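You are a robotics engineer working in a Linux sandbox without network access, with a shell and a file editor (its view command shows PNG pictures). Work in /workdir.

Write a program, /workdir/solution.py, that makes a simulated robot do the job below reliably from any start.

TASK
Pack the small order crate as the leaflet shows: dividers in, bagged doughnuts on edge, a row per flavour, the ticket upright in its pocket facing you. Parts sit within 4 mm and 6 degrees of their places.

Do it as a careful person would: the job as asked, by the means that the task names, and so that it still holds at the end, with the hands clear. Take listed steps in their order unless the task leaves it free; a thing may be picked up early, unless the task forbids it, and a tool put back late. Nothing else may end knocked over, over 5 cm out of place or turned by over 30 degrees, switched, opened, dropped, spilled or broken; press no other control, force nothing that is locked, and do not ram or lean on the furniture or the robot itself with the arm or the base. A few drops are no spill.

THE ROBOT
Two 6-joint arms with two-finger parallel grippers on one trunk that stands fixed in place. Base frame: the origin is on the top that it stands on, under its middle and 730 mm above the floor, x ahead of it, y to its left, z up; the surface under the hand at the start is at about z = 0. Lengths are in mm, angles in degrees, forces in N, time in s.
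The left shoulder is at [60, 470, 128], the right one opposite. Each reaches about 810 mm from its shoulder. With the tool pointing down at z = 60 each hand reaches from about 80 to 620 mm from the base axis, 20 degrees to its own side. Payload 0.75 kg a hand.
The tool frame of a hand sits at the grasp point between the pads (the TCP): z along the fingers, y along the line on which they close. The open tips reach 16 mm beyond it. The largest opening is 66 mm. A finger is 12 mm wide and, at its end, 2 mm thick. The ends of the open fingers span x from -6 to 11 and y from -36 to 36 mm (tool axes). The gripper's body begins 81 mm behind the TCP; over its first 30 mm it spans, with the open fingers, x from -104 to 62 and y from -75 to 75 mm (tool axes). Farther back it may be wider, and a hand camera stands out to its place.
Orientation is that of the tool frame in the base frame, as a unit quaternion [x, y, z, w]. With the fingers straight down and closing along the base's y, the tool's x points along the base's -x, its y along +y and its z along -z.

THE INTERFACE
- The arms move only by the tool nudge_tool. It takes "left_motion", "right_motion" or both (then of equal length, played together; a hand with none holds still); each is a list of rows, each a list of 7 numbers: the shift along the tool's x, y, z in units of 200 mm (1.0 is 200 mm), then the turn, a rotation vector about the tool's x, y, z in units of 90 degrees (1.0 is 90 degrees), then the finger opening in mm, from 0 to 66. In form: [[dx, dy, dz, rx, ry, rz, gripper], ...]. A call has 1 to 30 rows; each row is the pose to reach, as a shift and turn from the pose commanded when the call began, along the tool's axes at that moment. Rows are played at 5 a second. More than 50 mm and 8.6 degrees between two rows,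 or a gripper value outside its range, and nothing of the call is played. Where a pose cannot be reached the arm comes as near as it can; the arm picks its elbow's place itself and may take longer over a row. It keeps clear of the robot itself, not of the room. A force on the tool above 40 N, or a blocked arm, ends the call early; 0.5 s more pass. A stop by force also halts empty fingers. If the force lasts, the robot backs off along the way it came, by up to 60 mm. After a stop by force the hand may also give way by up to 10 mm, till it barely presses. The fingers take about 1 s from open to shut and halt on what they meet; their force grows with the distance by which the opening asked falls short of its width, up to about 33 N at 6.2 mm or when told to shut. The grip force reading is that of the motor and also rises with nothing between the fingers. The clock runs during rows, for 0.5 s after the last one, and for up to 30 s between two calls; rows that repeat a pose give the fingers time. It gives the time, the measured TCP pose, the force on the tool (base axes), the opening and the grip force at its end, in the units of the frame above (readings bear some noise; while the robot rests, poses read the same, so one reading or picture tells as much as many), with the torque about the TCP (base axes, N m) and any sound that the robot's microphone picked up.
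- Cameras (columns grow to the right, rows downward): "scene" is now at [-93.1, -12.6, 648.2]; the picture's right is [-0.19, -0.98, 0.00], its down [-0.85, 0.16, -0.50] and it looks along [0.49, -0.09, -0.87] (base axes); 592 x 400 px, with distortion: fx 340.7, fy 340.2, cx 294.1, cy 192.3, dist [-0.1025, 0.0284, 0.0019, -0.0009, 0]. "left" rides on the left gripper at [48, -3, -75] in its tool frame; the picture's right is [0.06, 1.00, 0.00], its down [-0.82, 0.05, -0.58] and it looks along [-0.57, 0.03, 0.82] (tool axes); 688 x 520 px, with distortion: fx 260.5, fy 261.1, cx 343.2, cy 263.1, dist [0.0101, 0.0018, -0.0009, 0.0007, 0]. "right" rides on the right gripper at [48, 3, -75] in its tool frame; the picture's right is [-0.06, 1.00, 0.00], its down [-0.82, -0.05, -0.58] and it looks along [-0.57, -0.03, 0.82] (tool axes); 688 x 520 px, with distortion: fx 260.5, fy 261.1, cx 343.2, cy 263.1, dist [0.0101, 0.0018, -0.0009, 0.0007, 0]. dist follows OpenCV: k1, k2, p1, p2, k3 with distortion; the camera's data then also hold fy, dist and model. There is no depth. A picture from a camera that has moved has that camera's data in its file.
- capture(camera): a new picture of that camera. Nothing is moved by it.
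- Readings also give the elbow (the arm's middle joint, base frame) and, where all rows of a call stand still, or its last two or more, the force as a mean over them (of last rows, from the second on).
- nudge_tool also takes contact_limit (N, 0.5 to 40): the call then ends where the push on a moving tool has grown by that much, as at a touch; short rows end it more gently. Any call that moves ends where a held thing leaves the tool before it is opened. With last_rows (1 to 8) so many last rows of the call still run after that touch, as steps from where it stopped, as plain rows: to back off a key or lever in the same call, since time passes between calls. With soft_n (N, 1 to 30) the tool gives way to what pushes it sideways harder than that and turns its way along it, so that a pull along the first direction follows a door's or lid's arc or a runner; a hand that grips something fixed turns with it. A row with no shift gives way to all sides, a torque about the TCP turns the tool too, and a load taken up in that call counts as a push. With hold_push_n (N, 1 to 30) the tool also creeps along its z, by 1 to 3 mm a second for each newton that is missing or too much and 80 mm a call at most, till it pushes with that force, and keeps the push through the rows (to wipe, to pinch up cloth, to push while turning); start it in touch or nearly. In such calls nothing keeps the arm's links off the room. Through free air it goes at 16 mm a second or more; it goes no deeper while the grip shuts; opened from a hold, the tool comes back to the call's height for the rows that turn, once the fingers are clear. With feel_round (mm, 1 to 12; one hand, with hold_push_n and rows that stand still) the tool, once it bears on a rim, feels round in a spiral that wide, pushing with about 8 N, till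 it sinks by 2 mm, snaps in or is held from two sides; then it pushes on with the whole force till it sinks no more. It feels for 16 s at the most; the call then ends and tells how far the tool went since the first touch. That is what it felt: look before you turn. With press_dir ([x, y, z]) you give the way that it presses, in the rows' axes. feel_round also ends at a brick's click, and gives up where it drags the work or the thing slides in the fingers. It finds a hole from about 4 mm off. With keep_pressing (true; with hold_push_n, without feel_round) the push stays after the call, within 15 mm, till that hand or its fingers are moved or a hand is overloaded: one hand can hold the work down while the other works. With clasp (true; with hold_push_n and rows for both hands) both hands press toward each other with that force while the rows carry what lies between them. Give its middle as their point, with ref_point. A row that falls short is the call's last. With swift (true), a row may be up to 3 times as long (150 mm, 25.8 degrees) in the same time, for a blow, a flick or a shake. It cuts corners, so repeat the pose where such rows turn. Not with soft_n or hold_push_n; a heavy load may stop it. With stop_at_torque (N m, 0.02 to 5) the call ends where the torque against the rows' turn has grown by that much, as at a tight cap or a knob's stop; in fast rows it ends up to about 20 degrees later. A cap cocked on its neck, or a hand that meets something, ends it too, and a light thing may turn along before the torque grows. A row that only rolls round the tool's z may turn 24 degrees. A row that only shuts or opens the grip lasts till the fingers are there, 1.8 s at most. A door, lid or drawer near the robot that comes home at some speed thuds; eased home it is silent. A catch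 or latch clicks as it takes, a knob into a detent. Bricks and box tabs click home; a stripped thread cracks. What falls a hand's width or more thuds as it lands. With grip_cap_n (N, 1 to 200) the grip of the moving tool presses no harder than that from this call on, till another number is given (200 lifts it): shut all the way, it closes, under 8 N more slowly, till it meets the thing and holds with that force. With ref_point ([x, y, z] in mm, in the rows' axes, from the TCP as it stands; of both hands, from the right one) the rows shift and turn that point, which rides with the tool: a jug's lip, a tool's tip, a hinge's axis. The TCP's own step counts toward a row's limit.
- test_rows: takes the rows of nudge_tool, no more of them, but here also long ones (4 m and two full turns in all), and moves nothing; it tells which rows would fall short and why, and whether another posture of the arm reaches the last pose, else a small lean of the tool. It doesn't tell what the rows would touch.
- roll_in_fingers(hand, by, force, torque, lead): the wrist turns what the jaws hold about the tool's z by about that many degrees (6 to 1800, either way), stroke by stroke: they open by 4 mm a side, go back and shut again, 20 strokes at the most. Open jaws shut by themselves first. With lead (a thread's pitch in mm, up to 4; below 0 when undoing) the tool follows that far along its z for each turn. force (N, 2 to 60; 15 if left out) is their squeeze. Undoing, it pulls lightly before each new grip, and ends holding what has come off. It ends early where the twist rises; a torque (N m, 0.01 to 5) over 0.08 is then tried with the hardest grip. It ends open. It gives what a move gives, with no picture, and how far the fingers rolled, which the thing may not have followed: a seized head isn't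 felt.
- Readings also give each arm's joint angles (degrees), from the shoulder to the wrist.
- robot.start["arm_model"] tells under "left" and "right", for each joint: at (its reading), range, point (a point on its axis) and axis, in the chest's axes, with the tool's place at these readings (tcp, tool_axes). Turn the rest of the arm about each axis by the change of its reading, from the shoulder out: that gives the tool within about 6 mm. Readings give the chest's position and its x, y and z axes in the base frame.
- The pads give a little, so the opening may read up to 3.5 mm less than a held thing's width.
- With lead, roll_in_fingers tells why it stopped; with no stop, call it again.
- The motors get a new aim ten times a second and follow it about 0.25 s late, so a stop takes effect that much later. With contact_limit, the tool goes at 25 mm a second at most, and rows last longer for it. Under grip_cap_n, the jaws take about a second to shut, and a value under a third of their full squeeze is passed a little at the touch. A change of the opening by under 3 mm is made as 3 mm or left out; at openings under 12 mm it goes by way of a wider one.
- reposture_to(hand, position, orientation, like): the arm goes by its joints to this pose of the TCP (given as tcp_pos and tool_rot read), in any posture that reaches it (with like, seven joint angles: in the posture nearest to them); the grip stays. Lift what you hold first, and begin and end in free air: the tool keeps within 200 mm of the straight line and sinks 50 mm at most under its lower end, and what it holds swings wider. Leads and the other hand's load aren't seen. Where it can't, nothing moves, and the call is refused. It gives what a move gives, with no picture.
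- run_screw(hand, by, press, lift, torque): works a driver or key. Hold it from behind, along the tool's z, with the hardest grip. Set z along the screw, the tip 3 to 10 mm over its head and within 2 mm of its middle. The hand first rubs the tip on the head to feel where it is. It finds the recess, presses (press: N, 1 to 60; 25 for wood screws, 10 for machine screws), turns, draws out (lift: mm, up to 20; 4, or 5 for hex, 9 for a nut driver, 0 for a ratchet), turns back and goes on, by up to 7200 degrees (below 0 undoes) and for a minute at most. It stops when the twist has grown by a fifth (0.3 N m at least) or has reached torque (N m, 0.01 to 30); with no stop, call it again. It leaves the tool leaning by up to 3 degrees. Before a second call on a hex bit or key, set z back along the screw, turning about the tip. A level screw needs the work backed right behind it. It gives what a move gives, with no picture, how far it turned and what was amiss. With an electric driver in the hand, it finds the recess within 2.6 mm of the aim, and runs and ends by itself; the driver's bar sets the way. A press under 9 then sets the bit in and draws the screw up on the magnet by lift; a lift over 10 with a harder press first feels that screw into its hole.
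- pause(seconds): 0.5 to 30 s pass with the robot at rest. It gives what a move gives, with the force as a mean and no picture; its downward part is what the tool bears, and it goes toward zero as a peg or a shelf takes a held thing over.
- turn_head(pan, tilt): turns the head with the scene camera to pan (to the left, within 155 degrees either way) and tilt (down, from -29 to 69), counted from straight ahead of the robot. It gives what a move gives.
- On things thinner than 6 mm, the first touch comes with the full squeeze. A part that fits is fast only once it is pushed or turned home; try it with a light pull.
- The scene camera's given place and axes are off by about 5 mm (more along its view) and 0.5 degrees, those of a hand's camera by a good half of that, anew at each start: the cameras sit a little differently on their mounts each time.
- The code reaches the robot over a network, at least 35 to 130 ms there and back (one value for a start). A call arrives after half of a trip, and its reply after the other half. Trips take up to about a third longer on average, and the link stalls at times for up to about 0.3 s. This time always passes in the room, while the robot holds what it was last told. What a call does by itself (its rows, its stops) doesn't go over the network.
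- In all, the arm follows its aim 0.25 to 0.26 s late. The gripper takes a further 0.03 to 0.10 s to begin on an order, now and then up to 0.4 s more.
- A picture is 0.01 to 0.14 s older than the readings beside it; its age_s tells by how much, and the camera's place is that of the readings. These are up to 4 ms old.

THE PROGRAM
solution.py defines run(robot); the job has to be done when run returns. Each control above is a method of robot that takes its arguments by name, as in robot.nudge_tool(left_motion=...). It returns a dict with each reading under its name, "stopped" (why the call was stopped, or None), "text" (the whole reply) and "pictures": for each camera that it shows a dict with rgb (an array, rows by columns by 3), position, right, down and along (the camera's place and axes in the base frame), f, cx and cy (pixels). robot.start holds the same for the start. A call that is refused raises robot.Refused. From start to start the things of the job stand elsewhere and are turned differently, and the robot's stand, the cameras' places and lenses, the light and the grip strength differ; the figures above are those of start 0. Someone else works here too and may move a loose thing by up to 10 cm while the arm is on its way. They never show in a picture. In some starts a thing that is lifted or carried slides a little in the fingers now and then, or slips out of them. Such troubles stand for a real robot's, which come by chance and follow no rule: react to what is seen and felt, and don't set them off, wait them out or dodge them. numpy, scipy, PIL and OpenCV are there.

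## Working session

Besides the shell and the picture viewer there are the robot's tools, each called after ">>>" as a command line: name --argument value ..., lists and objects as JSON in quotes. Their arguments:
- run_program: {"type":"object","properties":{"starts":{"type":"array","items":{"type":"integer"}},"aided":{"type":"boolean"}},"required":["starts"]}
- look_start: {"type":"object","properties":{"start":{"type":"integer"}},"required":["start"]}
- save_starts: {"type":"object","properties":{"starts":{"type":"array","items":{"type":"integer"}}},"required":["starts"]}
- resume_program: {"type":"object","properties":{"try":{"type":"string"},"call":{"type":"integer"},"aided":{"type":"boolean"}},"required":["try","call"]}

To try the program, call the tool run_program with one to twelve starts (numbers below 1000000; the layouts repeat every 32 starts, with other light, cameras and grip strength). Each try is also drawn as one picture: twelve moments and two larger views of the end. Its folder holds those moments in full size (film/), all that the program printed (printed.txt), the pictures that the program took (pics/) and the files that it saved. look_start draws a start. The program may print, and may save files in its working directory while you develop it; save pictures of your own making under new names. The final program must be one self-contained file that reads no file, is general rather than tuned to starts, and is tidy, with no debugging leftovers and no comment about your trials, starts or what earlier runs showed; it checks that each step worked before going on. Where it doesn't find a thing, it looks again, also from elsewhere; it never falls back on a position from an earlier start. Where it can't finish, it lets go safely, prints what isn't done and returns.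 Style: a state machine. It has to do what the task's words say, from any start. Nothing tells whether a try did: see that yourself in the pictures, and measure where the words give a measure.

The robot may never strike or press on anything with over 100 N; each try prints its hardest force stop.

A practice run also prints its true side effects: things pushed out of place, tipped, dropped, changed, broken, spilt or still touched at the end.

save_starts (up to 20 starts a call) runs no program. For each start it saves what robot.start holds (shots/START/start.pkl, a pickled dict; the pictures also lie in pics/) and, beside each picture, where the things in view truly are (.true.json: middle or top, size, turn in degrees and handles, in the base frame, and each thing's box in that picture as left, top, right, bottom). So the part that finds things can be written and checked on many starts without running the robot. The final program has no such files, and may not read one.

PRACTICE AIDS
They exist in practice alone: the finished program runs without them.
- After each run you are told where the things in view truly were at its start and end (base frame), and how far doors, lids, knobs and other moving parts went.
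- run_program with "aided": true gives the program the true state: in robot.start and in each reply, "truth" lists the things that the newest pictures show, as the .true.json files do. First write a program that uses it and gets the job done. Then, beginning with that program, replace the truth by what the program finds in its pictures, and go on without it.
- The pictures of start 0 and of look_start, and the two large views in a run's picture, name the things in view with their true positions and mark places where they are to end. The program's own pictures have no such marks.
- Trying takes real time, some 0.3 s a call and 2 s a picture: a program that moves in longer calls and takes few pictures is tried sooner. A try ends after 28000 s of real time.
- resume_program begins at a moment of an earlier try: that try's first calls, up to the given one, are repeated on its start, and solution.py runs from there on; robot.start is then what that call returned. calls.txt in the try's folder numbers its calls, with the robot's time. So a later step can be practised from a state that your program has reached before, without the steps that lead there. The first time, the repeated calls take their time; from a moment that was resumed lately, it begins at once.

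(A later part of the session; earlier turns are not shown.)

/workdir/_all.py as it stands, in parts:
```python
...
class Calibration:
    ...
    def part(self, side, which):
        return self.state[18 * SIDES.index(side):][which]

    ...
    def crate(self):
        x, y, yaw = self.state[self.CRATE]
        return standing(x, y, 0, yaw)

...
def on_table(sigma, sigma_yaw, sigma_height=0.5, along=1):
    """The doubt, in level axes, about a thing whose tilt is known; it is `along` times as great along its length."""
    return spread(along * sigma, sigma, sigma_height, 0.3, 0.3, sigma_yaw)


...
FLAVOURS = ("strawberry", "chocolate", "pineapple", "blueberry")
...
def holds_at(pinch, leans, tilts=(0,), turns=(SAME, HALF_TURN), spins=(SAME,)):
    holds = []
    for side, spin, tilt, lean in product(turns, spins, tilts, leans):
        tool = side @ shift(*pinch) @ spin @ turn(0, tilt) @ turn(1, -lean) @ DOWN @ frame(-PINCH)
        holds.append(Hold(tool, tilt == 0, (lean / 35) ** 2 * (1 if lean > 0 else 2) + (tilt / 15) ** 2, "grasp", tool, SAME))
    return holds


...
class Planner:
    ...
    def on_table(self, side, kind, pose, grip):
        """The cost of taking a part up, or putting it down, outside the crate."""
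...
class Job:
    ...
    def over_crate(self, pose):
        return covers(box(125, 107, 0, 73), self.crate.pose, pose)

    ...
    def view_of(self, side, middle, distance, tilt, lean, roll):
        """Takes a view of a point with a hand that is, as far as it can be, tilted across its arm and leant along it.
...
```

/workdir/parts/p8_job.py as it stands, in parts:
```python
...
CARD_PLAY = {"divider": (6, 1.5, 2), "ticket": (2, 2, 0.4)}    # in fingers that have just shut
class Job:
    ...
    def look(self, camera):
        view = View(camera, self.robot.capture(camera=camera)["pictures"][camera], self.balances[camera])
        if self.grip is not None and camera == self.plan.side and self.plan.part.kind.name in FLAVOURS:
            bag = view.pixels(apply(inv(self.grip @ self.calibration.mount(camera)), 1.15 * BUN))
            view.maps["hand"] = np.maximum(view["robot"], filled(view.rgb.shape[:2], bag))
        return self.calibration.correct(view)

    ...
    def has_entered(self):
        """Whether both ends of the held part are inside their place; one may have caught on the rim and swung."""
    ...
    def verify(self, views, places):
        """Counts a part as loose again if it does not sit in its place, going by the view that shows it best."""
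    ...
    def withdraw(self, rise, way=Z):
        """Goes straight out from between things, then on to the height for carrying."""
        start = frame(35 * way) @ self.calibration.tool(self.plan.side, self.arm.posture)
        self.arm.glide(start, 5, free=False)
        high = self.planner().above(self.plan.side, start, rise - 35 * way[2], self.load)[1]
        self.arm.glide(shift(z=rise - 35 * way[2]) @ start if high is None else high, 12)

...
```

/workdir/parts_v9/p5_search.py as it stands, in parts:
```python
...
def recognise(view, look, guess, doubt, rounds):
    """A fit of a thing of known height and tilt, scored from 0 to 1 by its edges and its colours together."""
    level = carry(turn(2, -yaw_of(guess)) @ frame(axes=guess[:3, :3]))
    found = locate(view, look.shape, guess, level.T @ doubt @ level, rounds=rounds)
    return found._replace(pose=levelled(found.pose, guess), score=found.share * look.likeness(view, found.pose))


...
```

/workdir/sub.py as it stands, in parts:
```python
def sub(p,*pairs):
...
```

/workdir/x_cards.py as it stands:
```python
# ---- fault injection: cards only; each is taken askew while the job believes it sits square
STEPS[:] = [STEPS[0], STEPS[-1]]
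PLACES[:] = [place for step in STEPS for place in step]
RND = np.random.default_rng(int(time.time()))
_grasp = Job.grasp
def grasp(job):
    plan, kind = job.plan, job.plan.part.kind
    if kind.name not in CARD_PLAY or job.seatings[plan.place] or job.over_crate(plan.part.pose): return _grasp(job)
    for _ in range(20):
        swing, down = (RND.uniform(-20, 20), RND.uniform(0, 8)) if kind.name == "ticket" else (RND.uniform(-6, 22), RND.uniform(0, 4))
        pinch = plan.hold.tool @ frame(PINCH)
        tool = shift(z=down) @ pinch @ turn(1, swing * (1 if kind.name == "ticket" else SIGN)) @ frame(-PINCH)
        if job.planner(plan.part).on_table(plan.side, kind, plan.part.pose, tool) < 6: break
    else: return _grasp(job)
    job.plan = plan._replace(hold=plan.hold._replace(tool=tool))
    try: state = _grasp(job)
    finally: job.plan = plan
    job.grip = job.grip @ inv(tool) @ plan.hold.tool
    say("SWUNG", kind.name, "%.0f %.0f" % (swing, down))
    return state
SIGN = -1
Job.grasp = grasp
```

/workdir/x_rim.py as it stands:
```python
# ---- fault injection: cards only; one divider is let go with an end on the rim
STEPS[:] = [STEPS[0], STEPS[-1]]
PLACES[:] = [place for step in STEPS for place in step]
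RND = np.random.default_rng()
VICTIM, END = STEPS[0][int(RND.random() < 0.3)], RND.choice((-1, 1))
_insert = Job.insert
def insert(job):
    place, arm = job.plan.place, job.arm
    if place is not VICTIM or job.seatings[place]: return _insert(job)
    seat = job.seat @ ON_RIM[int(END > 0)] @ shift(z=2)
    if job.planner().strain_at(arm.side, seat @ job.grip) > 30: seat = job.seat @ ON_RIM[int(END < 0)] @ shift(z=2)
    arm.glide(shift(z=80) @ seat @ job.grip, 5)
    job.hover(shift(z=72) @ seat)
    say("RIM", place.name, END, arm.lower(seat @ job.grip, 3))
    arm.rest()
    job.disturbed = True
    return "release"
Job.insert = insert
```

```bash
cd /workdir && export OMP_NUM_THREADS=1 OPENBLAS_NUM_THREADS=1 && python - <<'E'
from sub import sub
sub('p6',('holds_at((-47, 0, 24),','holds_at((-47, 0, 16),'),('holds_at((-8, 0, 19),','holds_at((-8, 0, 12),'))
sub('p8',('''        """Lets go; the part counts as packed unless the check says otherwise."""
''','''        """Lets go; the part counts as packed unless a look says otherwise. It takes two views to judge a card."""
'''),
('''        self.withdraw(75)
        return "check"
''','''        self.withdraw(75)
        self.troubles = 0
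        return "inspect" if self.plan.part.kind.name in CARD_PLAY else "check"
'''),
('''        self.verify([self.look(self.plan.side)], [self.plan.place])
        self.troubles = 0
''','''        self.verify([self.look(self.plan.side)], [self.plan.place])
'''),
('''        """Looks over all that is packed: at the end, and when something may have hit it."""''','''        """Looks over all that is packed: after a card, and when something may have hit it."""'''),
('''        if entered and not seated and kind.name in CARD_PLAY:    # wedged askew, it drops in once it is let go
            seated, self.disturbed = self.has_entered(), True
''','''        if entered and not seated and kind.name in CARD_PLAY:    # wedged askew, it drops in once it is let go
            seated = self.has_entered()
'''),
('''                    self.disturbed = True
                    return "release"
''','''                    return "release"
'''))
E
grep -n "disturbed" parts/p8_job.py; python build.py x_dev.py x_cards.py
```

```text
24:        self.views, self.clutter, self.calibrated, self.disturbed = [], None, False, False
104:        self.disturbed |= any(gap(pose, self.crate.pose) < 170 for pose in poses)
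243:            self.traces, self.cleared, self.disturbed = [(self.crate.pose @ place.pose)[:3, 3] for place in empty], [], True
443:        elif not places or self.disturbed and self.packed:
665:            self.disturbed |= kind.name in FLAVOURS
689:        self.arms[side].opening, self.disturbed = 66, False
```

>>> run_program --starts '[324,346,330,323,343,341]' --aided true

```text
start 324: the program ran to its end; ended at 626 s after 303 calls; force stops 0; side effects: none; picture: runs/059_start324/film.png
truly, at the start (base frame, mm): small order crate middle [369.0, -141.0, 37.0], turned 174.0 degrees; sealed strawberry doughnut middle [108.0, -65.0, 36.0], turned 22.0 degrees; sealed strawberry doughnut middle [499.0, 102.0, 36.0], turned -117.0 degrees; sealed strawberry doughnut middle [354.0, -331.0, 40.0], turned -79.0 degrees; sealed chocolate doughnut middle [156.0, 40.0, 36.0], turned 176.0 degrees; sealed chocolate doughnut middle [160.0, -174.0, 36.0], turned 63.0 degrees; sealed chocolate doughnut middle [133.0, -313.0, 36.0], turned 98.0 degrees; sealed pineapple doughnut middle [358.0, 265.0, 36.0], turned 71.0 degrees; sealed pineapple doughnut middle [298.0, -342.0, 40.0], turned -79.0 degrees; sealed pineapple doughnut middle [370.0, -414.0, 40.0], turned -79.0 degrees; crate divider middle [243.0, -545.0, 46.0], turned -64.0 degrees; crate divider middle [260.0, -581.0, 46.0], turned -64.0 degrees; order ticket middle [275.0, 260.0, 39.0], turned -98.0 degrees; pump barrel middle [448.0, 480.0, 38.0], turned -90.0 degrees; piston middle [448.0, 400.0, 62.0], turned -90.0 degrees; barrel cap middle [363.0, 480.0, 8.0], turned -90.0 degrees
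truly, at the end (base frame, mm): small order crate middle [301.0, -139.0, 37.0], turned -89.0 degrees; sealed strawberry doughnut middle [108.0, -65.0, 36.0], turned 22.0 degrees; sealed strawberry doughnut middle [499.0, 102.0, 36.0], turned -117.0 degrees; sealed strawberry doughnut middle [354.0, -331.0, 40.0], turned -79.0 degrees; sealed chocolate doughnut middle [156.0, 40.0, 36.0], turned 176.0 degrees; sealed chocolate doughnut middle [158.0, -175.0, 36.0], turned 65.0 degrees; sealed chocolate doughnut middle [133.0, -313.0, 36.0], turned 98.0 degrees; sealed pineapple doughnut middle [358.0, 265.0, 36.0], turned 71.0 degrees; sealed pineapple doughnut middle [298.0, -342.0, 40.0], turned -79.0 degrees; sealed pineapple doughnut middle [370.0, -414.0, 40.0], turned -79.0 degrees; crate divider middle [299.0, -180.0, 42.0], turned -89.0 degrees; crate divider middle [298.0, -97.0, 42.0], turned -89.0 degrees; order ticket middle [396.0, -136.0, 79.0], turned -89.0 degrees; sealed blueberry doughnut middle [426.0, -403.0, 40.0], turned -79.0 degrees; pump barrel middle [448.0, 480.0, 38.0], turned -90.0 degrees; piston middle [448.0, 400.0, 62.0], turned -90.0 degrees
[224] TROUBLE grasp: the ticket does not sit in the fingers as it should
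The crate is packed.
1.5/0 1.2/0 1.4/0
cpu 110

start 346: the program ran to its end; ended at 432 s after 209 calls; force stops 0; side effects: none; picture: runs/059_start346/film.png
truly, at the start (base frame, mm): small order crate middle [335.0, -72.0, 37.0], turned -88.0 degrees; sealed strawberry doughnut middle [134.0, -71.0, 36.0], turned 97.0 degrees; sealed strawberry doughnut middle [482.0, 189.0, 36.0], turned -7.0 degrees; sealed strawberry doughnut middle [455.0, -262.0, 36.0], turned -78.0 degrees; sealed chocolate doughnut middle [118.0, 145.0, 36.0], turned 171.0 degrees; sealed chocolate doughnut middle [385.0, 135.0, 40.0], turned -90.0 degrees; sealed chocolate doughnut middle [168.0, -312.0, 36.0], turned 154.0 degrees; sealed pineapple doughnut middle [413.0, 407.0, 36.0], turned -124.0 degrees; sealed pineapple doughnut middle [157.0, -186.0, 36.0], turned 69.0 degrees; sealed pineapple doughnut middle [411.0, -572.0, 36.0], turned -155.0 degrees; crate divider middle [360.0, -455.0, 46.0], turned -86.0 degrees; crate divider middle [363.0, -495.0, 46.0], turned -86.0 degrees; order ticket middle [210.0, 354.0, 39.0], turned -87.0 degrees; piston middle [448.0, 500.0, 62.0], turned -90.0 degrees; sealed blueberry doughnut middle [403.0, -360.0, 40.0], turned -85.0 degrees; return spring middle [378.0, 500.0, 15.0], turned -90.0 degrees
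truly, at the end (base frame, mm): small order crate middle [343.0, -74.0, 37.0], turned -90.0 degrees; sealed strawberry doughnut middle [134.0, -71.0, 36.0], turned 97.0 degrees; sealed strawberry doughnut middle [482.0, 189.0, 36.0], turned -7.0 degrees; sealed strawberry doughnut middle [455.0, -262.0, 36.0], turned -78.0 degrees; sealed chocolate doughnut middle [118.0, 145.0, 36.0], turned 171.0 degrees; sealed chocolate doughnut middle [385.0, 135.0, 40.0], turned -90.0 degrees; sealed chocolate doughnut middle [168.0, -312.0, 36.0], turned 154.0 degrees; sealed pineapple doughnut middle [413.0, 407.0, 36.0], turned -124.0 degrees; sealed pineapple doughnut middle [157.0, -186.0, 36.0], turned 69.0 degrees; sealed pineapple doughnut middle [411.0, -572.0, 36.0], turned -155.0 degrees; crate divider middle [339.0, -116.0, 42.0], turned -90.0 degrees; crate divider middle [340.0, -33.0, 42.0], turned -90.0 degrees; order ticket middle [437.0, -74.0, 79.0], turned -90.0 degrees; piston middle [448.0, 500.0, 62.0], turned -90.0 degrees; sealed blueberry doughnut middle [403.0, -360.0, 40.0], turned -85.0 degrees; pump barrel middle [448.0, 580.0, 38.0], turned -90.0 degrees
The crate is packed.
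1.0/0 1.0/0 1.5/0
cpu 79

start 330: the program ran to its end; ended at 1022 s after 382 calls; force stops 0; side effects: none; picture: runs/059_start330/film.png
truly, at the start (base frame, mm): small order crate middle [303.0, -48.0, 37.0], turned -178.0 degrees; sealed strawberry doughnut middle [115.0, -44.0, 36.0], turned 81.0 degrees; sealed strawberry doughnut middle [450.0, 238.0, 36.0], turned 4.0 degrees; sealed strawberry doughnut middle [419.0, -232.0, 36.0], turned -108.0 degrees; sealed chocolate doughnut middle [171.0, 347.0, 36.0], turned 121.0 degrees; sealed chocolate doughnut middle [70.0, 218.0, 36.0], turned -75.0 degrees; sealed chocolate doughnut middle [12.0, -291.0, 36.0], turned 57.0 degrees; sealed pineapple doughnut middle [408.0, 391.0, 36.0], turned 178.0 degrees; sealed pineapple doughnut middle [221.0, -225.0, 40.0], turned -90.0 degrees; sealed pineapple doughnut middle [383.0, -529.0, 36.0], turned 162.0 degrees; crate divider middle [275.0, -393.0, 46.0], turned -90.0 degrees; crate divider middle [274.0, -433.0, 46.0], turned -90.0 degrees; order ticket middle [248.0, 382.0, 39.0], turned -90.0 degrees; sealed blueberry doughnut middle [335.0, -309.0, 40.0], turned -90.0 degrees; divider holder middle [275.0, -413.0, 13.0], turned -90.0 degrees; sealed blueberry doughnut middle [278.0, 185.0, 40.0], turned -90.0 degrees
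truly, at the end (base frame, mm): small order crate middle [295.0, -30.0, 37.0], turned -89.0 degrees; sealed strawberry doughnut middle [115.0, -44.0, 36.0], turned 81.0 degrees; sealed strawberry doughnut middle [450.0, 238.0, 36.0], turned 4.0 degrees; sealed strawberry doughnut middle [419.0, -232.0, 36.0], turned -108.0 degrees; sealed chocolate doughnut middle [171.0, 347.0, 36.0], turned 121.0 degrees; sealed chocolate doughnut middle [70.0, 218.0, 36.0], turned -75.0 degrees; sealed chocolate doughnut middle [12.0, -291.0, 36.0], turned 57.0 degrees; sealed pineapple doughnut middle [408.0, 391.0, 36.0], turned 178.0 degrees; sealed pineapple doughnut middle [221.0, -225.0, 40.0], turned -90.0 degrees; sealed pineapple doughnut middle [383.0, -529.0, 36.0], turned 162.0 degrees; crate divider middle [290.0, 11.0, 42.0], turned 91.0 degrees; crate divider middle [301.0, -71.0, 74.0], turned 91.0 degrees; order ticket middle [248.0, 382.0, 39.0], turned -90.0 degrees; leaflet middle [569.0, -26.0, 133.0], turned -89.0 degrees; ribbed steel tray middle [278.0, -267.0, 8.0], turned -90.0 degrees; sealed blueberry doughnut middle [335.0, -309.0, 40.0], turned -90.0 degrees
[129] TROUBLE grasp: the fingers missed the divider
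[153] TROUBLE grasp: the fingers missed the divider
[167] TROUBLE approach: the divider is not where it was
[217] TROUBLE approach: the divider is not where it was
[275] TROUBLE grasp: the fingers missed the divider
[333] TROUBLE approach: the divider is not where it was
[382] TROUBLE approach: the divider is not where it was
^^^^^^^^^^^^^^^^
SystemError: dev limit

1.1/0 33.9/24 436.2/1
cpu 330

start 323: the program ran to its end; ended at 487 s after 197 calls; force stops 0; side effects: none; picture: runs/059_start323/film.png
truly, at the start (base frame, mm): small order crate middle [212.0, -173.0, 37.0], turned 178.0 degrees; sealed strawberry doughnut middle [117.0, 122.0, 36.0], turned 103.0 degrees; sealed strawberry doughnut middle [196.0, 241.0, 36.0], turned -63.0 degrees; sealed strawberry doughnut middle [462.0, -361.0, 36.0], turned -45.0 degrees; sealed chocolate doughnut middle [271.0, 119.0, 40.0], turned -90.0 degrees; sealed chocolate doughnut middle [504.0, 133.0, 36.0], turned -103.0 degrees; sealed chocolate doughnut middle [141.0, -345.0, 36.0], turned -17.0 degrees; sealed pineapple doughnut middle [129.0, 15.0, 36.0], turned -54.0 degrees; sealed pineapple doughnut middle [419.0, -232.0, 36.0], turned 125.0 degrees; sealed pineapple doughnut middle [328.0, -459.0, 40.0], turned -90.0 degrees; crate divider middle [264.0, -593.0, 46.0], turned -120.0 degrees; crate divider middle [245.0, -628.0, 46.0], turned -120.0 degrees; order ticket middle [328.0, 226.0, 39.0], turned -109.0 degrees; pump barrel middle [448.0, 480.0, 38.0], turned -90.0 degrees; piston middle [448.0, 400.0, 62.0], turned -90.0 degrees; barrel cap middle [363.0, 480.0, 8.0], turned -90.0 degrees
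truly, at the end (base frame, mm): small order crate middle [255.0, -168.0, 37.0], turned -89.0 degrees; sealed strawberry doughnut middle [117.0, 122.0, 36.0], turned 103.0 degrees; sealed strawberry doughnut middle [196.0, 241.0, 36.0], turned -63.0 degrees; sealed strawberry doughnut middle [462.0, -361.0, 36.0], turned -45.0 degrees; sealed chocolate doughnut middle [271.0, 119.0, 40.0], turned -90.0 degrees; sealed chocolate doughnut middle [504.0, 133.0, 36.0], turned -103.0 degrees; sealed chocolate doughnut middle [141.0, -345.0, 36.0], turned -17.0 degrees; sealed pineapple doughnut middle [129.0, 15.0, 36.0], turned -54.0 degrees; sealed pineapple doughnut middle [419.0, -232.0, 36.0], turned 125.0 degrees; sealed pineapple doughnut middle [328.0, -459.0, 40.0], turned -90.0 degrees; crate divider middle [251.0, -127.0, 42.0], turned 91.0 degrees; crate divider middle [253.0, -210.0, 42.0], turned 91.0 degrees; order ticket middle [350.0, -168.0, 79.0], turned -90.0 degrees; sealed blueberry doughnut middle [385.0, -459.0, 40.0], turned -90.0 degrees; piston middle [448.0, 400.0, 62.0], turned -90.0 degrees; return spring middle [378.0, 400.0, 15.0], turned -90.0 degrees
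[40] TROUBLE set_down: the right arm was stopped (stopped: stopped in row 8 (right hand): the held thing left the
The crate is packed.
0.9/0 1.1/0 1.7/1
cpu 106

start 343: the program ran to its end; ended at 353 s after 151 calls; force stops 0; side effects: none; picture: runs/059_start343/film.png
truly, at the start (base frame, mm): small order crate middle [180.0, -279.0, 37.0], turned -17.0 degrees; sealed strawberry doughnut middle [409.0, -247.0, 36.0], turned 42.0 degrees; sealed strawberry doughnut middle [504.0, -53.0, 36.0], turned -76.0 degrees; sealed strawberry doughnut middle [365.0, -479.0, 40.0], turned -85.0 degrees; sealed chocolate doughnut middle [180.0, 141.0, 36.0], turned 109.0 degrees; sealed chocolate doughnut middle [108.0, -84.0, 36.0], turned -33.0 degrees; sealed chocolate doughnut middle [315.0, -567.0, 40.0], turned -85.0 degrees; sealed pineapple doughnut middle [418.0, -168.0, 36.0], turned -173.0 degrees; sealed pineapple doughnut middle [423.0, -354.0, 36.0], turned -162.0 degrees; sealed pineapple doughnut middle [199.0, -515.0, 36.0], turned 56.0 degrees; crate divider middle [237.0, -689.0, 46.0], turned -87.0 degrees; crate divider middle [239.0, -729.0, 46.0], turned -87.0 degrees; order ticket middle [308.0, 183.0, 39.0], turned -81.0 degrees; sealed blueberry doughnut middle [429.0, -558.0, 40.0], turned -85.0 degrees; pump barrel middle [448.0, 380.0, 38.0], turned -90.0 degrees; ribbed steel tray middle [369.0, -521.0, 8.0], turned -85.0 degrees
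truly, at the end (base frame, mm): small order crate middle [264.0, -253.0, 37.0], turned -90.0 degrees; sealed strawberry doughnut middle [409.0, -247.0, 36.0], turned 42.0 degrees; sealed strawberry doughnut middle [504.0, -53.0, 36.0], turned -76.0 degrees; sealed strawberry doughnut middle [365.0, -479.0, 40.0], turned -85.0 degrees; sealed chocolate doughnut middle [180.0, 141.0, 36.0], turned 109.0 degrees; sealed chocolate doughnut middle [108.0, -84.0, 36.0], turned -33.0 degrees; sealed chocolate doughnut middle [315.0, -567.0, 40.0], turned -85.0 degrees; sealed pineapple doughnut middle [418.0, -168.0, 36.0], turned -173.0 degrees; sealed pineapple doughnut middle [423.0, -354.0, 36.0], turned -162.0 degrees; sealed pineapple doughnut middle [199.0, -515.0, 36.0], turned 56.0 degrees; crate divider middle [261.0, -295.0, 42.0], turned -91.0 degrees; crate divider middle [261.0, -212.0, 42.0], turned -90.0 degrees; order ticket middle [358.0, -253.0, 79.0], turned -90.0 degrees; sealed blueberry doughnut middle [429.0, -558.0, 40.0], turned -85.0 degrees; ribbed steel tray middle [369.0, -521.0, 8.0], turned -85.0 degrees; leaflet middle [597.0, -331.0, 133.0], turned -90.0 degrees
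The crate is packed.
1.0/0 1.0/1 1.5/0
cpu 67

start 341: the program ran to its end; ended at 359 s after 154 calls; force stops 0; side effects: none; picture: runs/059_start341/film.png
truly, at the start (base frame, mm): small order crate middle [280.0, -26.0, 37.0], turned -167.0 degrees; sealed strawberry doughnut middle [403.0, 230.0, 36.0], turned 101.0 degrees; sealed strawberry doughnut middle [41.0, 172.0, 36.0], turned 1.0 degrees; sealed strawberry doughnut middle [147.0, -324.0, 36.0], turned -153.0 degrees; sealed chocolate doughnut middle [221.0, 269.0, 40.0], turned -90.0 degrees; sealed chocolate doughnut middle [120.0, 322.0, 36.0], turned -156.0 degrees; sealed chocolate doughnut middle [74.0, -214.0, 36.0], turned -1.0 degrees; sealed pineapple doughnut middle [278.0, 269.0, 40.0], turned -90.0 degrees; sealed pineapple doughnut middle [272.0, -218.0, 40.0], turned -94.0 degrees; sealed pineapple doughnut middle [324.0, -305.0, 40.0], turned -94.0 degrees; crate divider middle [415.0, -430.0, 46.0], turned -125.0 degrees; crate divider middle [392.0, -463.0, 46.0], turned -125.0 degrees; order ticket middle [333.0, 382.0, 39.0], turned -74.0 degrees; sealed blueberry doughnut middle [278.0, 185.0, 40.0], turned -90.0 degrees; leaflet middle [558.0, -5.0, 133.0], turned -88.0 degrees; sealed blueberry doughnut middle [380.0, -309.0, 40.0], turned -94.0 degrees
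truly, at the end (base frame, mm): small order crate middle [255.0, -11.0, 37.0], turned -89.0 degrees; sealed strawberry doughnut middle [403.0, 230.0, 36.0], turned 101.0 degrees; sealed strawberry doughnut middle [41.0, 172.0, 36.0], turned 1.0 degrees; sealed strawberry doughnut middle [147.0, -324.0, 36.0], turned -153.0 degrees; sealed chocolate doughnut middle [221.0, 269.0, 40.0], turned -90.0 degrees; sealed chocolate doughnut middle [120.0, 322.0, 36.0], turned -156.0 degrees; sealed chocolate doughnut middle [74.0, -214.0, 36.0], turned -1.0 degrees; sealed pineapple doughnut middle [278.0, 269.0, 40.0], turned -90.0 degrees; sealed pineapple doughnut middle [272.0, -218.0, 40.0], turned -94.0 degrees; sealed pineapple doughnut middle [324.0, -305.0, 40.0], turned -94.0 degrees; crate divider middle [252.0, 31.0, 42.0], turned 91.0 degrees; crate divider middle [253.0, -52.0, 42.0], turned 91.0 degrees; order ticket middle [350.0, -10.0, 79.0], turned -90.0 degrees; piston middle [398.0, 550.0, 62.0], turned -90.0 degrees; divider holder middle [404.0, -446.0, 13.0], turned -125.0 degrees; pump barrel middle [398.0, 630.0, 38.0], turned -90.0 degrees
The crate is packed.
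1.5/0 1.2/0 0.8/1
cpu 70
```

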